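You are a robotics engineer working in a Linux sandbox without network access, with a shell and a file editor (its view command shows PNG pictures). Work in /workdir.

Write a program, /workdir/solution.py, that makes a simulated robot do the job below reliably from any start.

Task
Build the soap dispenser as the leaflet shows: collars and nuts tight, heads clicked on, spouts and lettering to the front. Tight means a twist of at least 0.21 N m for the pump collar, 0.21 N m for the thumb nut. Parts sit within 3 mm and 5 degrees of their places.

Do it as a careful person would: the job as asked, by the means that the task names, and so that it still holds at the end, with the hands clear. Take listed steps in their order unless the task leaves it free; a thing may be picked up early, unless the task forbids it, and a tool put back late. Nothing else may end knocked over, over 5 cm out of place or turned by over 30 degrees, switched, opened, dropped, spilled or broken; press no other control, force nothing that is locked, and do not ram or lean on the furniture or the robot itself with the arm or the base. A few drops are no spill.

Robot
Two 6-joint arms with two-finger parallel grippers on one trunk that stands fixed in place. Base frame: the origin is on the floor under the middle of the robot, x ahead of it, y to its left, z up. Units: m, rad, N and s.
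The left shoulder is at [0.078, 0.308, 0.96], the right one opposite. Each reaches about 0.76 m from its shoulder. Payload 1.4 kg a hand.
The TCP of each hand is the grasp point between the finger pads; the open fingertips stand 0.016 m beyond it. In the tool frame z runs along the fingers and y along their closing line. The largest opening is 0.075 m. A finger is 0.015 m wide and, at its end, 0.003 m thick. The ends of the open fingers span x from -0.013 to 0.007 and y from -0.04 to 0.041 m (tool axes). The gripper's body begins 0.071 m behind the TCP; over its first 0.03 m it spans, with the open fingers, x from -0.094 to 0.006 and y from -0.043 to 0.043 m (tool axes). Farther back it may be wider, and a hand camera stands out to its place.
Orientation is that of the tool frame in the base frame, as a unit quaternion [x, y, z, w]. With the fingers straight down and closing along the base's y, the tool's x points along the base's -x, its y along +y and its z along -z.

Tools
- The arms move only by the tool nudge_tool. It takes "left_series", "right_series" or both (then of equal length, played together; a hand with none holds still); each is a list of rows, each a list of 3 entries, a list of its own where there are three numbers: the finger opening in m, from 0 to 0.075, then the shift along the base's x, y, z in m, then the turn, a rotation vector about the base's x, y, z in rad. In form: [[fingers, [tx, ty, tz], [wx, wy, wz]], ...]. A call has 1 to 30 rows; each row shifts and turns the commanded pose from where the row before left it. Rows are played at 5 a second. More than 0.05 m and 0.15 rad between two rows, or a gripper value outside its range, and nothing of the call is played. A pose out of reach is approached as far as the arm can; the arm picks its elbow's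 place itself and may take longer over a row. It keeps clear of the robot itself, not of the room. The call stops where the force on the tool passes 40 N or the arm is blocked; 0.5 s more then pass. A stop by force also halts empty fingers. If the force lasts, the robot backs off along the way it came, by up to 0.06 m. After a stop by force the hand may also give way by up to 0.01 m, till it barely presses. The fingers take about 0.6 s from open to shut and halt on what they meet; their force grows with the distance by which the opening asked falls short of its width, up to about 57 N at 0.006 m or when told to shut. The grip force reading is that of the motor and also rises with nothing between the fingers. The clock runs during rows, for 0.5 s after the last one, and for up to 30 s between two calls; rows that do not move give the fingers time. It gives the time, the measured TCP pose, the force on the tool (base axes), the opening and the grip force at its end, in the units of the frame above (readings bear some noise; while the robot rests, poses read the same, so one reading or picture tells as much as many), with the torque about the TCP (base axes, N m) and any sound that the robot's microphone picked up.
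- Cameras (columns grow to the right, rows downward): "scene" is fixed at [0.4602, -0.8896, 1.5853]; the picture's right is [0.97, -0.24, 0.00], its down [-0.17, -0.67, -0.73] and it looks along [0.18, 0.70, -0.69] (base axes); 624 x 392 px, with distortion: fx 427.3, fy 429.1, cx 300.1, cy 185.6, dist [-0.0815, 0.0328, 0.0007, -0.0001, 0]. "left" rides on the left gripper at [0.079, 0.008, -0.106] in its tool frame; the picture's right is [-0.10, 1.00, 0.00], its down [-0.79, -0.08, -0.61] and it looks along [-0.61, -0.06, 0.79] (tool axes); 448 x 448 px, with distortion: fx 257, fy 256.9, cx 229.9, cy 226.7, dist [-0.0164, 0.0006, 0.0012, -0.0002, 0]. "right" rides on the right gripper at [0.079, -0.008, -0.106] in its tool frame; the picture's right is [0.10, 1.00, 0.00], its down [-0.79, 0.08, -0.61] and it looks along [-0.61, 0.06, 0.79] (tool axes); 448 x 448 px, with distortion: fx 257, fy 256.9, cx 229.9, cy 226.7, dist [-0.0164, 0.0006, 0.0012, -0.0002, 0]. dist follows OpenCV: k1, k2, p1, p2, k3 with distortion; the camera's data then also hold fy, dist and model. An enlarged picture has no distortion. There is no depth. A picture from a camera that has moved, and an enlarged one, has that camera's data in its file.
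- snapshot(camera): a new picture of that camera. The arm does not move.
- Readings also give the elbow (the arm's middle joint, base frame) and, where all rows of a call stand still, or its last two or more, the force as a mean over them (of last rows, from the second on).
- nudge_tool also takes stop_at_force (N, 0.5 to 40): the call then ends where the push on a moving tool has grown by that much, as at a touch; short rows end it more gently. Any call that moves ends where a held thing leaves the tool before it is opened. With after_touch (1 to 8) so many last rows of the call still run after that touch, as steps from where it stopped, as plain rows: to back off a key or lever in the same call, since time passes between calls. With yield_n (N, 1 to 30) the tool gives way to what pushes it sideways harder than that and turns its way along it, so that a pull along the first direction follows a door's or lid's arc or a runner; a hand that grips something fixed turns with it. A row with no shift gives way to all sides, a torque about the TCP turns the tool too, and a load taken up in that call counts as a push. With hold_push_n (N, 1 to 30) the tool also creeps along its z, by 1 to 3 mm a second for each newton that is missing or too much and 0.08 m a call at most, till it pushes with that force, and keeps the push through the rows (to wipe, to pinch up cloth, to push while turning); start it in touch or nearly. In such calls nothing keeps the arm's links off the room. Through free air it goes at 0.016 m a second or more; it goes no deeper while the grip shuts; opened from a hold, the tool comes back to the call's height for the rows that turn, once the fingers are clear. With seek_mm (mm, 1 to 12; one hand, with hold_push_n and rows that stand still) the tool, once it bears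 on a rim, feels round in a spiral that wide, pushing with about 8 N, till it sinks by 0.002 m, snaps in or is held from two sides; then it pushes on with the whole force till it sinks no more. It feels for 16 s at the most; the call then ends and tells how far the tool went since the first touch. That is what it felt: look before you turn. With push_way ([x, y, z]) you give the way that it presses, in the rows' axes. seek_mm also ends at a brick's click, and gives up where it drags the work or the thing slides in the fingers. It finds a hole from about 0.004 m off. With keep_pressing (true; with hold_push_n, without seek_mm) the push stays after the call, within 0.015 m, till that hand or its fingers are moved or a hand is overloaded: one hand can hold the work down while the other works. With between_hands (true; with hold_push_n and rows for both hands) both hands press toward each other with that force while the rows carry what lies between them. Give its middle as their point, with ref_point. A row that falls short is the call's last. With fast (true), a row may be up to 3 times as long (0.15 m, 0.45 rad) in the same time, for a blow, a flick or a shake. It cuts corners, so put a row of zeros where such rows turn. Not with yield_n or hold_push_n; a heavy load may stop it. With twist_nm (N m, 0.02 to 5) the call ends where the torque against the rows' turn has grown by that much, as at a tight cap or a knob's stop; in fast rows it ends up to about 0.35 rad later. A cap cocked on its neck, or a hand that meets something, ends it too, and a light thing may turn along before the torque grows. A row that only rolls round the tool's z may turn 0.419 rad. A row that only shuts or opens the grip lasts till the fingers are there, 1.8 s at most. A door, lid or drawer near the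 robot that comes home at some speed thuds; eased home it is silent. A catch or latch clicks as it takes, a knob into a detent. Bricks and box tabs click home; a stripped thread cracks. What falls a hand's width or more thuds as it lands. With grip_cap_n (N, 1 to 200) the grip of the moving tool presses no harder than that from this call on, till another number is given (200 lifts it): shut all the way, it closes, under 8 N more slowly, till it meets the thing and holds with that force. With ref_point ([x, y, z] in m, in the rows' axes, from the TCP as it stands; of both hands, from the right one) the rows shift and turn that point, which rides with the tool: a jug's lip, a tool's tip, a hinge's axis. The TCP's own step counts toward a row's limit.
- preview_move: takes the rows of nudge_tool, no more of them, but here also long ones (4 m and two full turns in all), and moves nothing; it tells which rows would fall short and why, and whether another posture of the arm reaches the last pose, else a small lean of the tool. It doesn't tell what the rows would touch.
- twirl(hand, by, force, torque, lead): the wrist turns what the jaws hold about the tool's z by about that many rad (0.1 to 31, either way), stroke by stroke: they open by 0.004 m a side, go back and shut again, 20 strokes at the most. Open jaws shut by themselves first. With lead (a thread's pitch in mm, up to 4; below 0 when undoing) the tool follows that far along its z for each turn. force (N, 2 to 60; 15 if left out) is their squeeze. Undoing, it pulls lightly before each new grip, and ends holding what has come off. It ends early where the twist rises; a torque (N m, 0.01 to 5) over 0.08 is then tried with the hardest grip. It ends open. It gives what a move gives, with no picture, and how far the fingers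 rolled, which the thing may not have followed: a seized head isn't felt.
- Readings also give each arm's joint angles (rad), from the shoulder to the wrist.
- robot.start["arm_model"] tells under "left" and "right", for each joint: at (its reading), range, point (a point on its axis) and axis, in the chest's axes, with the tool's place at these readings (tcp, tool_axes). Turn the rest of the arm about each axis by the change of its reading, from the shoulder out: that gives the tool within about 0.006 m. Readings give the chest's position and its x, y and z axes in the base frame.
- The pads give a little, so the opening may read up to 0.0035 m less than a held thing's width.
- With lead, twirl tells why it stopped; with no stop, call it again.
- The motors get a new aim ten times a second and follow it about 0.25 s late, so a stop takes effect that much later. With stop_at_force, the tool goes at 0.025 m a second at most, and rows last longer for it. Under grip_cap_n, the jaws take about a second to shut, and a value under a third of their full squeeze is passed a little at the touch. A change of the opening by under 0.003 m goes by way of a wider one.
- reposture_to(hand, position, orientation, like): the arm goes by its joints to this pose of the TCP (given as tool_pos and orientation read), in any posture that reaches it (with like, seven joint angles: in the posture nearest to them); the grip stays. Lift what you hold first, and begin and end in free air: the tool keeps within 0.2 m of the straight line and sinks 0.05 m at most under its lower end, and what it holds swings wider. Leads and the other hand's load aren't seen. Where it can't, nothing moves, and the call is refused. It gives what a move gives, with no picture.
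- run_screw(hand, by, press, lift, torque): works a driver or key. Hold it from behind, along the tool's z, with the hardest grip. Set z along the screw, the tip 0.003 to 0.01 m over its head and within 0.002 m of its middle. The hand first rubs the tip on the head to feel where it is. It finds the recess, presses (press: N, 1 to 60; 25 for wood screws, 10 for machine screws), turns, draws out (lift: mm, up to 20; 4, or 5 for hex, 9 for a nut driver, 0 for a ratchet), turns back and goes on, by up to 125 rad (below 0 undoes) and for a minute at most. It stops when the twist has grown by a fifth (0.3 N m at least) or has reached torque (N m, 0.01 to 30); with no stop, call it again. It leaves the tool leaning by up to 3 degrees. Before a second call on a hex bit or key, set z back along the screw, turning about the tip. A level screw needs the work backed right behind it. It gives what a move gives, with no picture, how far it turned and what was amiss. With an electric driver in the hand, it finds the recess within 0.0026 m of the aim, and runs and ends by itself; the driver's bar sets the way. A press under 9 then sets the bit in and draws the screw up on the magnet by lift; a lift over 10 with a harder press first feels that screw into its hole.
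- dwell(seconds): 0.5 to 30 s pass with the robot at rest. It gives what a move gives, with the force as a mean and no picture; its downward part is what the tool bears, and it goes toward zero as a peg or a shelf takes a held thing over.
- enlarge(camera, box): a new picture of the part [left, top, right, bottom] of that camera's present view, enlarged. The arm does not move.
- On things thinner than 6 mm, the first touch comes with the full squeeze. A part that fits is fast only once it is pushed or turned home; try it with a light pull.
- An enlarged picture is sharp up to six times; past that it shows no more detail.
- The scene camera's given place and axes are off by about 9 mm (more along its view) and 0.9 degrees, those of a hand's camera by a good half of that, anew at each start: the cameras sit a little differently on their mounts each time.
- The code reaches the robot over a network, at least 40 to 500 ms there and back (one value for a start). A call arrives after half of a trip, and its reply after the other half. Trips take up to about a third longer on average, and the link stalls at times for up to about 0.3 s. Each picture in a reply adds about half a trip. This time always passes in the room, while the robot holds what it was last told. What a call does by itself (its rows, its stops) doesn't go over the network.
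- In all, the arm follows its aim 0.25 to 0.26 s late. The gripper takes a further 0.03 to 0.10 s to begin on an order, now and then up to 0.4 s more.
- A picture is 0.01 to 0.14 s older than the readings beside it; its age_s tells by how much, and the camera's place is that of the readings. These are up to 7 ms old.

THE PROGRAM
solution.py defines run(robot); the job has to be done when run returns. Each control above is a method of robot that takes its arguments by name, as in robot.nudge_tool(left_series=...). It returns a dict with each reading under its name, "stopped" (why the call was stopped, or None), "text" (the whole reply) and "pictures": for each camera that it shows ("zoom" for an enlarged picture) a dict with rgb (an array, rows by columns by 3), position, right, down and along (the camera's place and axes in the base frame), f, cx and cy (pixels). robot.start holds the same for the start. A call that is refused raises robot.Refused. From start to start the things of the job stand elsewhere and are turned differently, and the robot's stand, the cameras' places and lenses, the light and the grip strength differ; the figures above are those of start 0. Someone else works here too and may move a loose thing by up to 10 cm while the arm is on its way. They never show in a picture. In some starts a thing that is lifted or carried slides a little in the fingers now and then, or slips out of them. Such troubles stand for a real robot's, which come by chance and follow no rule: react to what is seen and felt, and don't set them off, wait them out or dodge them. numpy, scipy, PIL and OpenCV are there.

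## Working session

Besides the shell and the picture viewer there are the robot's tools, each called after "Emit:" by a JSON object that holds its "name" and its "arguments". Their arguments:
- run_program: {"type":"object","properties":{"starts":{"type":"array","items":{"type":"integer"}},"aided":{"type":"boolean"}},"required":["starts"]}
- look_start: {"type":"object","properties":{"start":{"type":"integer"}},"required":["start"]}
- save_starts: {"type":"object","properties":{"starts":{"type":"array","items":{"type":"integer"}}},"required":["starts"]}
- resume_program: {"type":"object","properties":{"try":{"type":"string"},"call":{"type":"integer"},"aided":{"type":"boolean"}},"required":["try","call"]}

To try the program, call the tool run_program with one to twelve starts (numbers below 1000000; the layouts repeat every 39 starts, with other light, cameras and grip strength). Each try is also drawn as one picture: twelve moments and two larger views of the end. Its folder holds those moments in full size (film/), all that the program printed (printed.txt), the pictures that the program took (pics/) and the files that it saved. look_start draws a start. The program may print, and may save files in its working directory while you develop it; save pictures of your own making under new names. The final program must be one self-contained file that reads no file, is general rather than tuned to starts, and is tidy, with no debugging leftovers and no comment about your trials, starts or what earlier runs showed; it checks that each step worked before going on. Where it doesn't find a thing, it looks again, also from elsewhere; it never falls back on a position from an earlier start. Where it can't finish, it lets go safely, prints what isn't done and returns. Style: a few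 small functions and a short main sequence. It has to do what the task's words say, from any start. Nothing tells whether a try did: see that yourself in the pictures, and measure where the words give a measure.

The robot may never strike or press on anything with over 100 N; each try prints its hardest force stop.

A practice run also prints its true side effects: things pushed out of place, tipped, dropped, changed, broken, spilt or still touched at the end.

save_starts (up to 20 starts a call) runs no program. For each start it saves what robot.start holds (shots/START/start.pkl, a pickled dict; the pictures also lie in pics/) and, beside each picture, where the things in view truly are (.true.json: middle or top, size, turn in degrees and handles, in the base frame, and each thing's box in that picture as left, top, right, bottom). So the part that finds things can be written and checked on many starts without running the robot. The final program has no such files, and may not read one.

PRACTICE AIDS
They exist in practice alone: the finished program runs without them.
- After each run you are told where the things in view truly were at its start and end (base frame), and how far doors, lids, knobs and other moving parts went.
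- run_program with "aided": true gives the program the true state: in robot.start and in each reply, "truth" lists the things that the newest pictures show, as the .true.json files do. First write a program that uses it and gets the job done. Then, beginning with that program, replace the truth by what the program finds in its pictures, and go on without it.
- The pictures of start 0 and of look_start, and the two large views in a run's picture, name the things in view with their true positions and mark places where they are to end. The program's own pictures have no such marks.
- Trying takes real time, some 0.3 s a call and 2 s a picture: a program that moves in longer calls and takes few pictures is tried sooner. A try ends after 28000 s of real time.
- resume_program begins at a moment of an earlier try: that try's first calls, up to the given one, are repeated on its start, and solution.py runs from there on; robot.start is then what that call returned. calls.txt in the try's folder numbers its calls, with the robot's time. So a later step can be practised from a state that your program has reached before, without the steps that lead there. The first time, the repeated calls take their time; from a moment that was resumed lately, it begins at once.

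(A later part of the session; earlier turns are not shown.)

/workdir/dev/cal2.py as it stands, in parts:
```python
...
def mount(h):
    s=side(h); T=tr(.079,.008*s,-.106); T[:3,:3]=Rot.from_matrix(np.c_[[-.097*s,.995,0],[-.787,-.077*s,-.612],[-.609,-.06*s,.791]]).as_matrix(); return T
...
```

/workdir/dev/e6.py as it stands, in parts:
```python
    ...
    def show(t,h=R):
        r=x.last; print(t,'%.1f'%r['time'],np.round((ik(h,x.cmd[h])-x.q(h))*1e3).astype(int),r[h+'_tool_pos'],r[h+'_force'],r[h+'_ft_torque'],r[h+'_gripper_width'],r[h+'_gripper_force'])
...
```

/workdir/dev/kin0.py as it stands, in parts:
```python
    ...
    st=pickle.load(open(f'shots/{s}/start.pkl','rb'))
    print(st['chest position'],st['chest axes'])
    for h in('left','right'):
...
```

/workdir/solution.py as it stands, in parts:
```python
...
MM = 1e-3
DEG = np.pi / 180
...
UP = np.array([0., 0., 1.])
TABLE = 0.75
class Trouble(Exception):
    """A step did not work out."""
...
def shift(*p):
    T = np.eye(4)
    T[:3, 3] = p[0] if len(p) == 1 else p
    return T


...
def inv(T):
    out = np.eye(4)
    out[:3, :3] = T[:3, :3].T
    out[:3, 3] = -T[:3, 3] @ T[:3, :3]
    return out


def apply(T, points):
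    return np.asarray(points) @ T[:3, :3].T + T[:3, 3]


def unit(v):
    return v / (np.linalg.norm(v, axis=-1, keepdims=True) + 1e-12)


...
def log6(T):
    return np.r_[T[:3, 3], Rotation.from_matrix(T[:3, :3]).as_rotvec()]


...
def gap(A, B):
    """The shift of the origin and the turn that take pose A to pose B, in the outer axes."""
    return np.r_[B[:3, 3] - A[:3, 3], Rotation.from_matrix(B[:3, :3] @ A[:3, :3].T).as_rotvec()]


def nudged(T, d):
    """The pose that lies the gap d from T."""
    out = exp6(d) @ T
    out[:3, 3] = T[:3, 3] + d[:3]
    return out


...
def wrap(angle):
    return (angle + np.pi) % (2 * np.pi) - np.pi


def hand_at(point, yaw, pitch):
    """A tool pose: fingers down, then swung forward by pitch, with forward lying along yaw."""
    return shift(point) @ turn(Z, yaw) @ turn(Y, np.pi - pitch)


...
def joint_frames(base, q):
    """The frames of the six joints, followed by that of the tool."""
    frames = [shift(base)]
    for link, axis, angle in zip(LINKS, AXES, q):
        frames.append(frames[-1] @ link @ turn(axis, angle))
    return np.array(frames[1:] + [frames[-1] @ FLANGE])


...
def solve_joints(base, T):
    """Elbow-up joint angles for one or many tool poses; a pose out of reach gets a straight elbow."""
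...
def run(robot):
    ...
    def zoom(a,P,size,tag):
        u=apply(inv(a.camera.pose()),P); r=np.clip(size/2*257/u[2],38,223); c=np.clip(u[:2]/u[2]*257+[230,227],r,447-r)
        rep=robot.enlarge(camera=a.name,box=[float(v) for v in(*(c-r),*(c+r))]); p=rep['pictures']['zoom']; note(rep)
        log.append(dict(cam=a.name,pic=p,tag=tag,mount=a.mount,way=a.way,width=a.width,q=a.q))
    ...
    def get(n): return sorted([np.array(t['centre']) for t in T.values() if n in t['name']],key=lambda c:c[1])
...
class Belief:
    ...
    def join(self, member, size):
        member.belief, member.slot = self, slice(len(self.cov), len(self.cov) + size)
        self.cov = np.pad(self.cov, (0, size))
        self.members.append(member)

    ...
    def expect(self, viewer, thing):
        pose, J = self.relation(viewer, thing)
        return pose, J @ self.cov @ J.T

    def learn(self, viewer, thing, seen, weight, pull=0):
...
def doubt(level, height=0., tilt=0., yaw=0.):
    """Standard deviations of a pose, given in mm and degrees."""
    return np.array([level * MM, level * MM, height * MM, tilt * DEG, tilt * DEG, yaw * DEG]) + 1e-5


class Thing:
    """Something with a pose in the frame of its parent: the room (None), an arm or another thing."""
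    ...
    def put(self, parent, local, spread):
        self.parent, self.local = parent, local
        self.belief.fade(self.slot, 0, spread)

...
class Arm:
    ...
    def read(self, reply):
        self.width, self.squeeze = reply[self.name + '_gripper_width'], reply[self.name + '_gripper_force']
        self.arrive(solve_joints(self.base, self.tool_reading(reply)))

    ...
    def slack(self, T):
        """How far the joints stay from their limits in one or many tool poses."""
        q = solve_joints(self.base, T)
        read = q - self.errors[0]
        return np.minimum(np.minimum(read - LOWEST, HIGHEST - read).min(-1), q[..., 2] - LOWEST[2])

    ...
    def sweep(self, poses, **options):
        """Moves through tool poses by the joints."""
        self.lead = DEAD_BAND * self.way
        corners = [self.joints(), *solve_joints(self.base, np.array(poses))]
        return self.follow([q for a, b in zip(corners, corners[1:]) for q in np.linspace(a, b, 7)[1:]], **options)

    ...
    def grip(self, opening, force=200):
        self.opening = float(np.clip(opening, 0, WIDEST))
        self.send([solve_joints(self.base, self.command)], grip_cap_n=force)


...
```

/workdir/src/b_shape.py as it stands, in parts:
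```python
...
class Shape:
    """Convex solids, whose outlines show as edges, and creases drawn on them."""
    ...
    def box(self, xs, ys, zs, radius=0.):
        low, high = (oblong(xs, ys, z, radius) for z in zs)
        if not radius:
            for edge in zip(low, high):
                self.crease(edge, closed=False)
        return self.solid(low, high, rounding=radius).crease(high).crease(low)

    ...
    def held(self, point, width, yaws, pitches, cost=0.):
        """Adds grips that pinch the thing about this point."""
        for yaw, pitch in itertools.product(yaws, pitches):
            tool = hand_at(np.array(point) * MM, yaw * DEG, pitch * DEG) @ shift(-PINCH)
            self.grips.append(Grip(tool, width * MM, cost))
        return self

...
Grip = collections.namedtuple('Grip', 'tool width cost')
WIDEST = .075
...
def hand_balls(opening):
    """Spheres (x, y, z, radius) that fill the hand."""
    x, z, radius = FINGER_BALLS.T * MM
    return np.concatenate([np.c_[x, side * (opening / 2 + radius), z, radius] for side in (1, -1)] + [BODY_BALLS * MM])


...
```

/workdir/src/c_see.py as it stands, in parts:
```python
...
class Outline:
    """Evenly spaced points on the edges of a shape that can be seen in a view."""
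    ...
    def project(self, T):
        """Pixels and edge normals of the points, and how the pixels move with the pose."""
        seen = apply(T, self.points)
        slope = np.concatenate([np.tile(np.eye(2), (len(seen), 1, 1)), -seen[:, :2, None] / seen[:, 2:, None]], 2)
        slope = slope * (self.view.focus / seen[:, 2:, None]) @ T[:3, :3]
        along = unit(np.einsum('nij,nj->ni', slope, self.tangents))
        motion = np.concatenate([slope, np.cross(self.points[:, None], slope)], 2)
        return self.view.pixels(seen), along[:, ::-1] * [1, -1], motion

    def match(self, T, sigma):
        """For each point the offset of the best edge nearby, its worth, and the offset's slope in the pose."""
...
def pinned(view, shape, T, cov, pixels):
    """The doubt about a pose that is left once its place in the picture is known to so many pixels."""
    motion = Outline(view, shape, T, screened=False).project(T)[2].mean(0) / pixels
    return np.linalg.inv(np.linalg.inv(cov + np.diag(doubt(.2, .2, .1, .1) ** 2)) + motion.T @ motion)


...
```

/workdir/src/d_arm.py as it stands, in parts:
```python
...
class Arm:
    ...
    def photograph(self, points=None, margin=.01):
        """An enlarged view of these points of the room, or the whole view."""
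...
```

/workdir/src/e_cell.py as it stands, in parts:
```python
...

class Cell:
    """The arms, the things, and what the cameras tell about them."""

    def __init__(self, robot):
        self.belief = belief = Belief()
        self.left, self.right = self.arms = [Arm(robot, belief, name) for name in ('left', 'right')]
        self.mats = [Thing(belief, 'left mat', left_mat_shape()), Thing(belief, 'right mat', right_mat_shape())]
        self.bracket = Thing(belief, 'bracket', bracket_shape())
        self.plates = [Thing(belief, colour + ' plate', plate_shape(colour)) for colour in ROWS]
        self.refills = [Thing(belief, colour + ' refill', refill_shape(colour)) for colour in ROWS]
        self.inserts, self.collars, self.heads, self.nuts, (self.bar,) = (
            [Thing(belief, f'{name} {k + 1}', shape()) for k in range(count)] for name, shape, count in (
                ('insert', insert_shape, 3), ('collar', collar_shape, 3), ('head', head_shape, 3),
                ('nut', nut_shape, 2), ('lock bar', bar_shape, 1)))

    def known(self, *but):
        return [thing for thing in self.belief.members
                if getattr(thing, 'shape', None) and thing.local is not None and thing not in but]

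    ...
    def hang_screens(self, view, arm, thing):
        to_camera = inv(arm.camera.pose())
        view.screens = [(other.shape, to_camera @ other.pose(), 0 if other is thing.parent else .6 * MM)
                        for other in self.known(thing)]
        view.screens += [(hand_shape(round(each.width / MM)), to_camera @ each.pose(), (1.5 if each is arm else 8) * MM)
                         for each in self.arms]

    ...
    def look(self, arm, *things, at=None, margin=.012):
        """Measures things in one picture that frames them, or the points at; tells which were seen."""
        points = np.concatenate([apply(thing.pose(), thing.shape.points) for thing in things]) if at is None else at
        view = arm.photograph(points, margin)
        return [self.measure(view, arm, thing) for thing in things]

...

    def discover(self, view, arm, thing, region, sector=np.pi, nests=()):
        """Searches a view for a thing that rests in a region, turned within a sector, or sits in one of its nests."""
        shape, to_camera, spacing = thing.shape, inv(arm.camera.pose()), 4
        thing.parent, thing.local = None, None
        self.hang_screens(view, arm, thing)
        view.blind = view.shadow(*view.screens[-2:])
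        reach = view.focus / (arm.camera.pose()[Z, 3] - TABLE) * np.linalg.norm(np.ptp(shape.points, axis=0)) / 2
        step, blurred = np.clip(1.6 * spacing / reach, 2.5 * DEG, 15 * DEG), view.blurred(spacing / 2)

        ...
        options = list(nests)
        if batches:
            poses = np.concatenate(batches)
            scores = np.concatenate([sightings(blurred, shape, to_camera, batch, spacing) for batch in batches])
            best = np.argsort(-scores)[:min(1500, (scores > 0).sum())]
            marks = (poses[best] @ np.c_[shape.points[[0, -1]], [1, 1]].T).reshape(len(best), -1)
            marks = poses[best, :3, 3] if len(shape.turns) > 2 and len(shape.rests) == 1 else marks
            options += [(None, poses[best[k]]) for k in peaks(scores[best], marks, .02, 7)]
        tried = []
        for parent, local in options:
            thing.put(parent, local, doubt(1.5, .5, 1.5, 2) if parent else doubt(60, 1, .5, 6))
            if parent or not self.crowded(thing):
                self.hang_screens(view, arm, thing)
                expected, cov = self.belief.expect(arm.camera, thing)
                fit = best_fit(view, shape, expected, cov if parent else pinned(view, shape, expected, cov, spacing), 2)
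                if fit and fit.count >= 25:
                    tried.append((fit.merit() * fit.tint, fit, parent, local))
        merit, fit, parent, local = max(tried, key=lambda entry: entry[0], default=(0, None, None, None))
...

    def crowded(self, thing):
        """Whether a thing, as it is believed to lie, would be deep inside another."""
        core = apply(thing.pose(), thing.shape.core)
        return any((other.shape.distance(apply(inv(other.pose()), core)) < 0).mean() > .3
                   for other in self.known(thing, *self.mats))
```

View /workdir/dev/v.png

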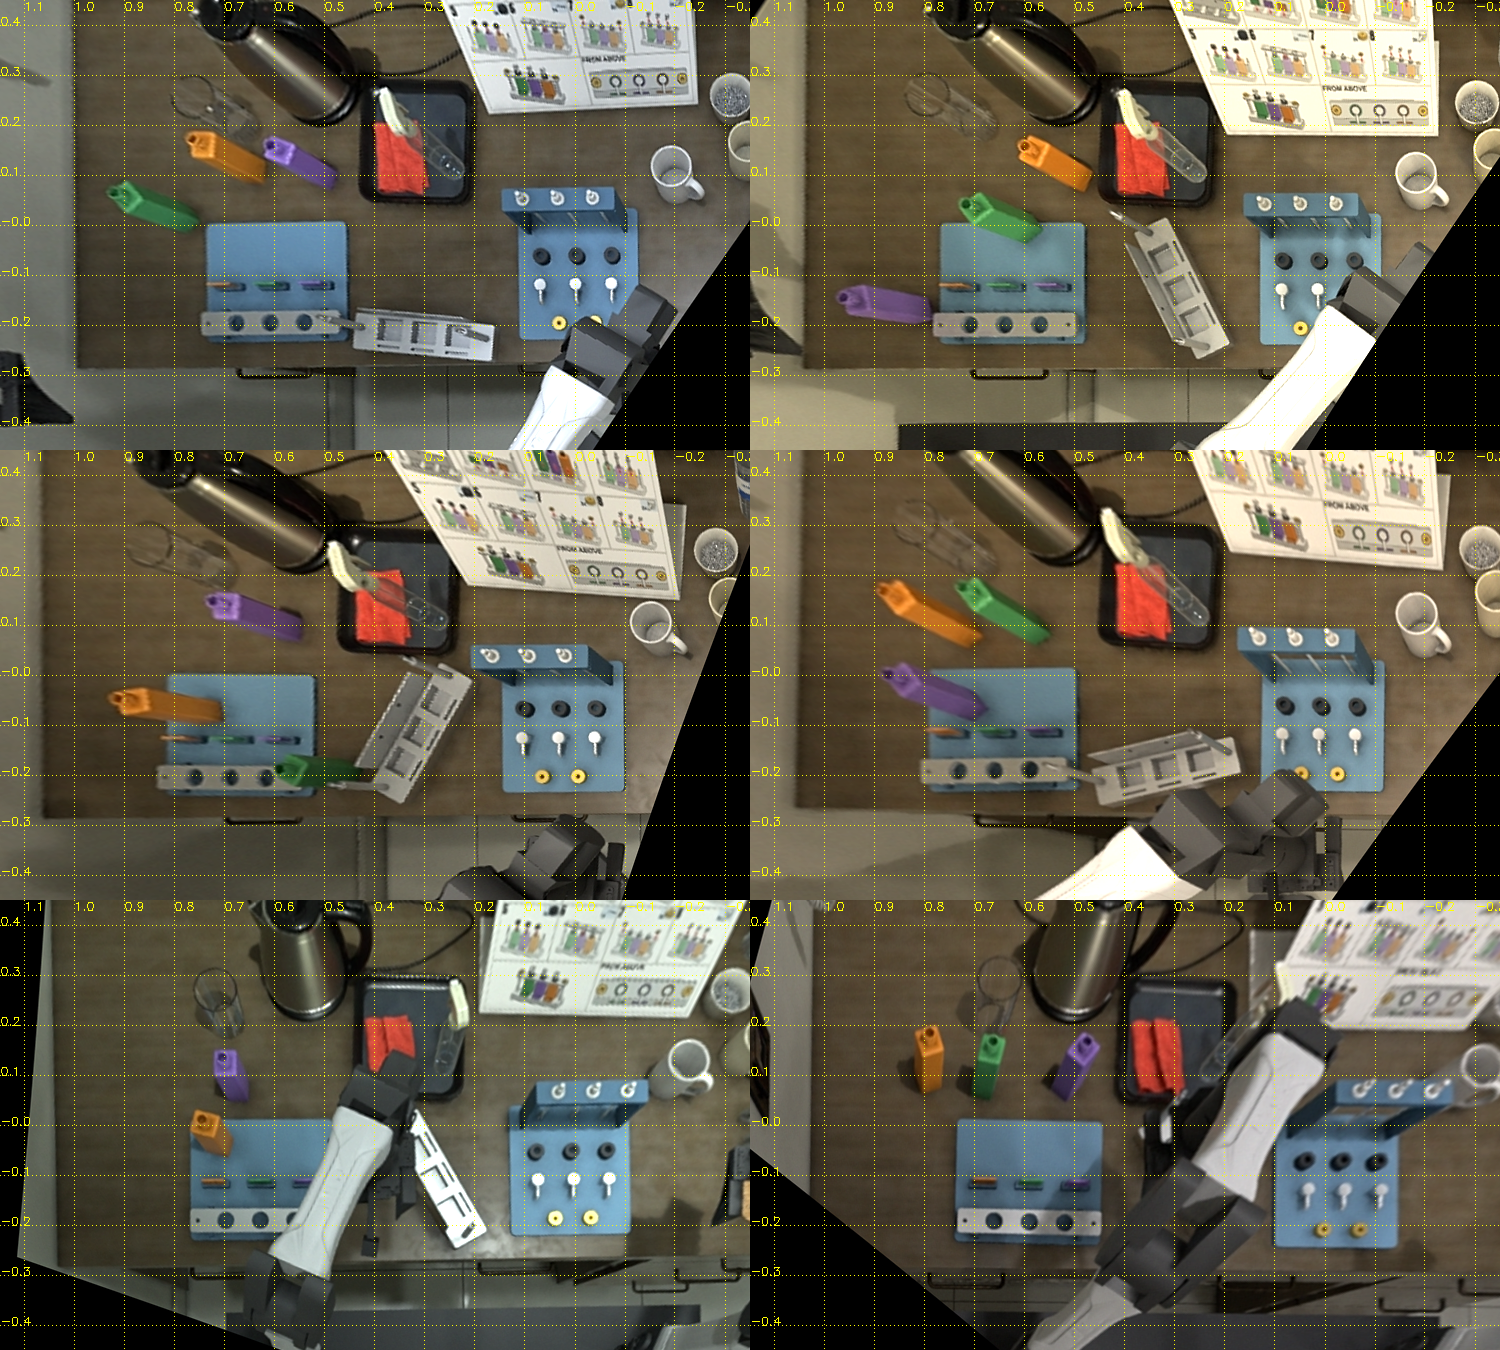

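```bash
cd /workdir; python3 - <<'E'
p='/workdir/src/b_shape.py'; s=open(p).read()
s+='''

def room_shape():
    """The table, its cluttered back and the wall, as they lie around the right mat."""
    shape = Shape()
    for xs, ys, zs in (((-280, 600), (-900, 1030), (-200, -8)), ((55, 600), (-900, 460), (-8, 230)),
                       ((172, 600), (460, 1030), (-8, 230)), ((-900, 600), (1030, 1100), (-200, 700))):
        shape.box(xs, ys, zs)
    return shape
'''
s=s.replace('''            self.grips.append(Grip(tool, width * MM, cost))
''','''            balls = hand_balls(width * MM + .006)
            if (self.distance(apply(tool, balls[:, :3])) > balls[:, 3]).all():
                self.grips.append(Grip(tool, width * MM, cost))
''')
open(p,'w').write(s)
p='/workdir/src/e_cell.py'; s=open(p).read()
old=s[s.index("        tried = []\n"):s.index("    def crowded")]
s=s.replace(old,'''        tried = [(0, None, None, None)]
        for parent, local in options:
            thing.put(parent, local, NESTED if parent else ADRIFT)
            if not self.crowded(thing):
                self.hang_screens(view, arm, thing)
                expected, cov = self.belief.expect(arm.camera, thing)
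                fit = best_fit(view, shape, expected, cov if parent else pinned(view, shape, expected, cov, spacing), 2)
                if fit and fit.count >= 20:
                    tried.append((fit.merit() * fit.tint, fit, parent, local))
        merit, fit, parent, local = max(tried, key=lambda entry: entry[0])
        if merit < GOOD_FIND:
            thing.parent, thing.local = None, None
            return None
        thing.put(parent, local, NESTED if parent else ADRIFT)
        return fit

''')
s=s.replace('''class Cell:''','''NESTED, ADRIFT = doubt(1.5, .4, 2, 2), doubt(60, .4, .3, 8)


class Cell:''')
s=s.replace('''        self.bracket = Thing(''','''        self.room, self.shelf = room_shape(), Shape().box((-100, 130), (-420, 420), (840, 895))
        self.bracket = Thing(''')
open(p,'w').write(s)
E
cat > src/f_move.py <<'E'


# ---------------------------------------------------------------- moving without touching

def obstacles(cell, *but):
    fixed = [(cell.shelf, np.eye(4))]
    if cell.mats[1].local is not None:
        fixed.append((cell.room, cell.mats[1].pose()))
    return fixed + [(thing.shape, thing.pose()) for thing in cell.known(*but)]


def clearance(balls, poses, bodies, far=.05):
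    """For each pose, the least distance from spheres in its frame to these bodies."""
    centres = balls[:, :3] @ poses[:, :3, :3].swapaxes(1, 2) + poses[:, None, :3, 3]
    radii, room = np.tile(balls[:, 3], (len(poses), 1)), np.full(centres.shape[:2], far)
    for shape, pose in bodies:
        local = apply(inv(pose), centres)
        near = (abs(local - shape.middle()) < np.ptp(shape.points, axis=0) / 2 + far + radii[..., None]).all(2)
        room[near] = np.minimum(room[near], shape.distance(local[near]) - radii[near])
    return room.min(1)


def as_balls(points):
    return np.c_[points, np.zeros(len(points))]


def laden_balls(arm):
    load = [as_balls(apply(arm.held.local, arm.held.shape.cloud))] if arm.held else []
    return np.concatenate([hand_balls(arm.width), hand_balls(max(arm.width, arm.opening)), *load])


def raised(arm, T, height):
    """A pose within reach that is like T, but at least so high."""
    outward = unit((T[:3, 3] - arm.base) * [1, 1, 0])
    lift = UP * max(height - T[Z, 3], 0)
    options = np.array([nudged(T, np.r_[lift - .06 * k * outward * DEG * 6, np.cross(outward, UP) * k * 3 * DEG])
                        for k in range(16)])
    return options[np.minimum(arm.slack(options), .03).argmax()]


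def go(cell, arm, target, hold=3):
    """Takes the hand to a pose by the lowest way that keeps clear of everything."""
    here, balls, bodies, ways = arm.pose(), laden_balls(arm), obstacles(cell, arm.held), []
    for height in 0, .85, .9, .95, 1, 1.05, 1.1:
        ends = [raised(arm, T, height) for T in (here, target)]
        for corners in ([target],) if not height else ([*ends, target], [ends[0], home(arm), ends[1], target]):
            joints = [arm.joints(), *solve_joints(arm.base, np.array(corners))]
            poses = np.array([joint_frames(arm.base, q)[-1] for a, b in zip(joints, joints[1:])
                              for q in np.linspace(a, b, int(abs(b - a).max() / .035) + 2)])
            along = np.r_[0, np.cumsum(np.linalg.norm(np.diff(poses[:, :3, 3], axis=0), axis=1))]
            room = clearance(balls, poses, bodies)
            wanted = np.minimum(np.minimum(room[0] + .2 * along, room[-1] + .2 * (along[-1] - along)), .03)
            ways.append((along[-1] + 60 * max((wanted - room).max() - .002, 0), room.min() - min(room[0], room[-1], 0), corners))
            if ways[-1][0] == along[-1]:
                break
        if ways[-1][0] == along[-1]:
            break
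    _, least, corners = min(ways, key=lambda way: way[0])
    if least < -.002:
        raise Trouble(f'the {arm.name} hand has no free way')
    arm.sweep(corners, hold=hold)


def home(arm):
    return hand_at([.27, .34 * arm.side, 1.07], 0, 15 * DEG)


def take_turn(cell, arm):
    """Sends the other arm home before this one works."""
    other = cell.arms[arm is cell.left]
    if np.linalg.norm(gap(other.pose(), home(other))[:3]) > .06:
        go(cell, other, home(other), hold=0)


def vantage(cell, arm, point, distance, yaw=0., pitch=15., room=.035):
    """A free pose from which the camera sees a point well, near the given yaw off the arm's line and pitch."""
    line = np.arctan2(*(point - arm.base)[1::-1])
    options = np.array(list(itertools.product(range(-90, 91, 15), range(-16, 57, 8), (8, 16, 24), (1, 1.15, 1.3, 1.6))))
    poses = np.array([hand_at([0, 0, 0], line + a * DEG, b * DEG) for a, b, _, _ in options])
    sight = np.c_[-np.sin(options[:, 2] * DEG), 0 * options[:, 2], np.cos(options[:, 2] * DEG)] * options[:, 3:] * distance
    poses[:, :3, 3] = point - np.einsum('nij,nj->ni', poses[:, :3, :3], sight + arm.mount[:3, 3])
    costs = (((options - [yaw, pitch, 18, 1]) / [30, 15, 10, .25]) ** 2).sum(1)
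    order = np.argsort(costs)
    order = order[arm.slack(poses[order]) > .06][:150]
    order = order[clearance(laden_balls(arm), poses[order], obstacles(cell, arm.held), room + .001) > room]
    return poses[order[0]] if len(order) else None


def view_from(cell, arm, point, distance, yaw=0., pitch=15., room=.035):
    pose = vantage(cell, arm, np.asarray(point), distance, yaw, pitch, room)
    if pose is not None:
        take_turn(cell, arm)
        go(cell, arm, pose)
    return pose is not None


# ---------------------------------------------------------------- finding things

def centre(thing):
    return apply(thing.pose(), thing.shape.middle())


def within(point, radius):
    return lambda places: np.linalg.norm((places - point)[:, :2], axis=1) < radius


def on_table(cell):
    def region(places):
        x, y, _ = apply(inv(cell.mats[1].pose()), places).T
        return (x > -.29) & (x < np.where(y > .42, .22, .07)) & (y > -.4) & (y < 1.03)
    return region


def spot(cell, arm, view, thing, region, **options):
    """Searches a view for a thing, and then an enlarged picture of what it found."""
    fit = cell.discover(view, arm, thing, region, **options)
    if fit:
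        seen = arm.camera.pose() @ fit.pose
        size = np.linalg.norm(np.ptp(thing.shape.points, axis=0))
        near = within(centre(thing), .02 + size / 5)
        view = arm.photograph(apply(seen, thing.shape.points), .02)
        fit = cell.discover(view, arm, thing, lambda places: near(places) | within(apply(seen, thing.shape.middle()), .02)(places), **options)
    if fit:
        cell.belief.learn(arm.camera, thing, fit.pose, fit.weight, fit.pull)
    return bool(fit)


def comb(cell, things, lookouts, region, distance=.36, **options):
    """Looks at places (arm, point, yaw) one after another until all these things are found."""
    for arm, point, yaw in lookouts:
        if things and view_from(cell, arm, point, distance, yaw, 10):
            view = arm.photograph()
            things = [thing for thing in things if not spot(cell, arm, view, thing, region, **options)]
    if things:
        raise Trouble('cannot find the ' + ', '.join(thing.name for thing in things))


def calibrate(cell, arm, mat):
    """Finds how the camera sits, finds the arm's mat, and learns the joints' errors from several views of it."""
    for opening in .02, .04, .03, .012:
        arm.grip(opening)
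        if cell.measure_fingers(arm) and opening > .02:
            break
    arm.opening = WIDEST
    lookouts = [(arm, [x, y * arm.side, TABLE], 0) for y in (.3, .45, .15) for x in (.45, .36, .58)]
    comb(cell, [mat], lookouts, lambda places: places[:, Y] * arm.side > 0, .46, sector=20 * DEG)
    for yaw, pitch, distance in (0, 30, .4), (-60, 15, .38), (-30, -5, .36), (60, 15, .38), (30, 35, .36):
        if view_from(cell, arm, centre(mat) * [1, 1, 0] + UP * TABLE, distance, yaw, pitch, .05):
            cell.look(arm, mat)


def nests(cell, thing):
    """Where a part may sit in the kit's holders: (mat, pose on it)."""
    left, right = cell.mats
    if thing in cell.plates:
        return [(left, shift(.075, y, 0)) for y in (.09, 0, -.09)]
    if thing in cell.inserts:
        return [(right, shift(0, y, .004)) for y in (.062, 0, -.062)]
    return [(left, shift(0, 0, .008))] if thing is cell.bar else []


def take_stock(cell, arm, mat, things):
    """Finds the small parts on and around a mat."""
    middle = centre(mat) * [1, 1, 0] + UP * (TABLE + .02)
    for yaw, aside in (0, 0), (-35, .05), (35, -.05), (0, -.12), (0, .12):
        if things and view_from(cell, arm, middle + [0, aside, 0], .3, yaw):
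            view = arm.photograph(apply(mat.pose(), mat.shape.points), .02 + abs(aside))
            cell.measure(view, arm, mat)
            for thing in list(things):
                fit = cell.discover(view, arm, thing, within(middle, .17 + abs(aside)), nests=nests(cell, thing))
                if fit:
                    cell.belief.learn(arm.camera, thing, fit.pose, fit.weight, fit.pull)
                    things.remove(thing)
    return things


def table_lookouts(cell, point):
    """Places from which to search the table, those near a point first."""
    places = apply(cell.mats[1].pose(), [(x, y, 0) for x in (-.17, .03) for y in (-.2, .05, .3, .55, .8)])
    places = sorted(places, key=lambda place: np.linalg.norm(place - point))
    return [(cell.arms[int(place[Y] < -.05)], place, yaw) for yaw in (0, 45, -45) for place in places]


def survey(cell):
    for arm in cell.arms:
        arm.sweep([home(arm)])
    for arm, mat in zip(cell.arms, cell.mats):
        calibrate(cell, arm, mat)
    missing = take_stock(cell, cell.right, cell.mats[1], cell.inserts + cell.collars + cell.nuts + cell.heads)
    between_mats = (centre(cell.mats[0]) + centre(cell.mats[1])) / 2 * [1, 1, 0] + UP * TABLE
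    lookouts = [(cell.right, between_mats, 0), *table_lookouts(cell, between_mats)]
    comb(cell, [cell.bracket], lookouts, on_table(cell), .42)
    for arm in cell.right, cell.left:
        if view_from(cell, arm, centre(cell.bracket), .36, 0, 20):
            cell.look(arm, cell.bracket)
    missing += take_stock(cell, cell.left, cell.mats[0], cell.plates + [cell.bar])
    comb(cell, cell.refills + missing, table_lookouts(cell, centre(cell.mats[0]) + [.1, 0, 0]), on_table(cell), .4)
E
cat > dev/wrap.py <<'E'


# ================================================================ development wrapper
import pickle, time, os, traceback, zlib, base64, io
np.set_printoptions(precision=1, suppress=True, linewidth=220)
DEV = dict(t=0., n=0, pic=0, fits=[], truth={}, log=[], t0=time.time())
def say(*a):
    DEV['log'].append('%6.1f c%d ' % (DEV['t'], DEV['n']) + ' '.join(str(x) for x in a))
    with open('log.txt', 'a') as f: f.write(DEV['log'][-1] + '\n')
class Spy:
    def __init__(s, robot): s.r, s.start, s.Refused = robot, robot.start, robot.Refused
    def __getattr__(s, name):
        def call(**k):
            r = getattr(s.r, name)(**k); DEV['n'] += 1; DEV['t'] = r.get('time', DEV['t']); DEV['last'] = r
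            if r.get('pictures'): DEV['pic'] = DEV['n']; DEV['picture'] = r['pictures'].get('zoom'); DEV['now'] = r.get('truth', [])
            if r.get('stopped'): say('STOPPED', r['stopped'])
            for line in r['text'].split('\n'):
                if line.split(':')[0].split('_')[0] not in ('time', 'left', 'right', 'chest position', 'chest axes') and name != 'enlarge' and line.strip(): say('   >', line[:260])
            return r
        return call
def fmt(T): return '(%.1f %.1f %.1f | %.1f %.1f %.1f)' % (*T[:3, 3] * 1e3, *log6(T)[3:] / DEG)
def fmt6(d): return '(%.2f %.2f %.2f | %.2f %.2f %.2f)' % (*d[:3] * 1e3, *d[3:] / DEG)
def overlay(view, shape, T, good=True):
    if not hasattr(view, 'dbg'): view.dbg = np.clip(255 * (view.smooth[..., ::-1] / 255) ** .75, 0, 255).astype(np.uint8); view.no = DEV['pic']
    o = Outline(view, shape, T, 3)
    if len(o.points):
        for u, w in zip(o.project(T)[0], o.match(T, 1.2)[1]):
            x, y = np.round(u).astype(int); view.dbg[y, x] = ((0, 255, 0) if w > .15 else (255, 0, 255)) if good else (0, 0, 255)
    cv2.imwrite('v%04d.jpg' % view.no, view.dbg[::-1, ::-1], [cv2.IMWRITE_JPEG_QUALITY, 88, cv2.IMWRITE_JPEG_SAMPLING_FACTOR, cv2.IMWRITE_JPEG_SAMPLING_FACTOR_444] if hasattr(cv2, 'IMWRITE_JPEG_SAMPLING_FACTOR') else [])
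_best_fit = best_fit
def best_fit(view, shape, expected, cov, count=3):
    DEV['fit'] = f = _best_fit(view, shape, expected, cov, count); DEV['exp'] = expected, cov; return f
def tell(f): return 'none' if f is None else 'sc %.2f tint %.2f n %d sur %.1f' % (f.score, f.tint, f.count, f.surprise)
def truth_miss(thing):
    c = centre(thing); key = thing.name.split()[-1 if thing.name[-1].isalpha() else 0]
    ts = [t for t in DEV.get('now', []) if key in t['name']]
    if not ts: return ''
    t = min(ts, key=lambda t: np.linalg.norm(c - t['centre'])); return 'truth %s tilt %s' % ((c - t['centre']) * 1e3, t['tilt'])
_measure = Cell.measure
def measure(s, view, arm, thing):
    DEV['fit'] = None; t = time.process_time(); good = _measure(s, view, arm, thing); f = DEV['fit']; e, cov = DEV['exp']
    overlay(view, thing.shape, f.pose if f and f.score else e, good)
    DEV['fits'].append(dict(pic=view.no, name=thing.name, exp=e, cov=cov, pose=f and f.pose, good=good, screens=[(DEV['names'].get(id(a)), b, c) for a, b, c in view.screens], widths=[a.width for a in s.arms]))
    say(' fit', arm.name[0], thing.name, 'OK' if good else 'BAD', tell(f), 'moved', fmt6(log6(inv(e) @ s.belief.expect(arm.camera, thing)[0])), truth_miss(thing), '%.1fs' % (time.process_time() - t))
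    return good
Cell.measure = measure
_discover = Cell.discover
def discover(s, view, arm, thing, *a, **k):
    t = time.process_time(); f = _discover(s, view, arm, thing, *a, **k)
    if f: s.hang_screens(view, arm, thing); overlay(view, thing.shape, f.pose)
    say(' discover', arm.name[0], thing.name, tell(f), fmt(arm.camera.pose() @ f.pose) if f else '', truth_miss(thing) if f else '', '%.1fs' % (time.process_time() - t)); return f
Cell.discover = discover
_fingers = Cell.measure_fingers
def measure_fingers(s, arm):
    good = _fingers(s, arm); say(' fingers', arm.name, good, tell(DEV['fit']), fmt6(gap(arm.mount, arm.camera.local))); return good
Cell.measure_fingers = measure_fingers
def checkpoint(cell, tag, **extra):
    state = dict(cov=cell.belief.cov, members=[], extra=extra, call=DEV['n'], tag=tag)
    ms = cell.belief.members
    for m in ms:
        state['members'].append({k: (('member', ms.index(v)) if isinstance(v, (Thing, Arm)) else v) for k, v in vars(m).items() if k not in ('robot', 'belief', 'shape', 'lens', 'slot') and type(v).__name__ not in ('Seat', 'Grip')})
    state['lens'] = [{k: (np.zeros(len(v), np.uint8) if k == 'rgb' else v) for k, v in a.lens.items()} for a in cell.arms]
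    pickle.dump(state, open('cp_%04d.pkl' % DEV['n'], 'wb')); say('CHECKPOINT', tag)
def restore(robot, blob):
    state = pickle.loads(zlib.decompress(base64.b85decode(blob))); robot.start = dict(robot.start, pictures=dict(zip(('left', 'right'), state['lens'])))
    cell = Cell(robot); cell.belief.cov = state['cov']; ms = cell.belief.members; DEV['n'] = state['call']
    for m, d in zip(ms, state['members']):
        for k, v in d.items(): setattr(m, k, ms[v[1]] if isinstance(v, tuple) and v[0] == 'member' else v)
    return cell, state
def traced(name, show=lambda *a, **k: ''):
    f = globals()[name]
    def g(*a, **k):
        say(name, *[x.name for x in a if hasattr(x, 'name')], show(*a, **k))
        try: return f(*a, **k)
        except Trouble as e:
            if not hasattr(e, 'told'): e.told = 1; say('TROUBLE in', name, e)
            raise
    globals()[name] = g
def run(robot):
    robot = Spy(robot); cell = None
    try:
        cell, state = restore(robot, STATE) if STATE else (Cell(robot), None)
        DEV['names'] = {id(m.shape): m.name for m in cell.belief.members if getattr(m, 'shape', None)}
        dev_main(cell, state)
    except Exception:
        say(traceback.format_exc()); print(traceback.format_exc()[-300:])
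    finally:
        pickle.dump(DEV['fits'], open('fits.pkl', 'wb'))
        if cell: checkpoint(cell, 'end')
        print('t %.0f calls %d real %.0f' % (DEV['t'], DEV['n'], time.time() - DEV['t0']))
E
cat > dev/build.py <<'E'
import sys,glob,zlib,base64
# build.py main.py [checkpoint]  -> dev solution ;  build.py final
src=''.join(open(f).read() for f in sorted(glob.glob('/workdir/src/[a-z]_*.py')))
if sys.argv[1]!='final':
    st=base64.b85encode(zlib.compress(open(sys.argv[2],'rb').read())).decode() if len(sys.argv)>2 else ''
    src+=open('/workdir/dev/wrap.py').read()+open(sys.argv[1]).read()+'\nSTATE = %r\n'%st
compile(src,'solution.py','exec'); open('/workdir/solution.py','w').write(src); print(src.count('\n'),'lines')
E
cat > dev/m1.py <<'E'
for n in('calibrate','take_stock','comb'): traced(n)
def dev_main(cell,state):
    survey(cell)
    for a in cell.arms: say(a.name,a.errors*1e3)
    for t in cell.known(): say(t.name,fmt(t.pose()))
E
python3 dev/build.py dev/m1.py
```

```text
1315 lines
```

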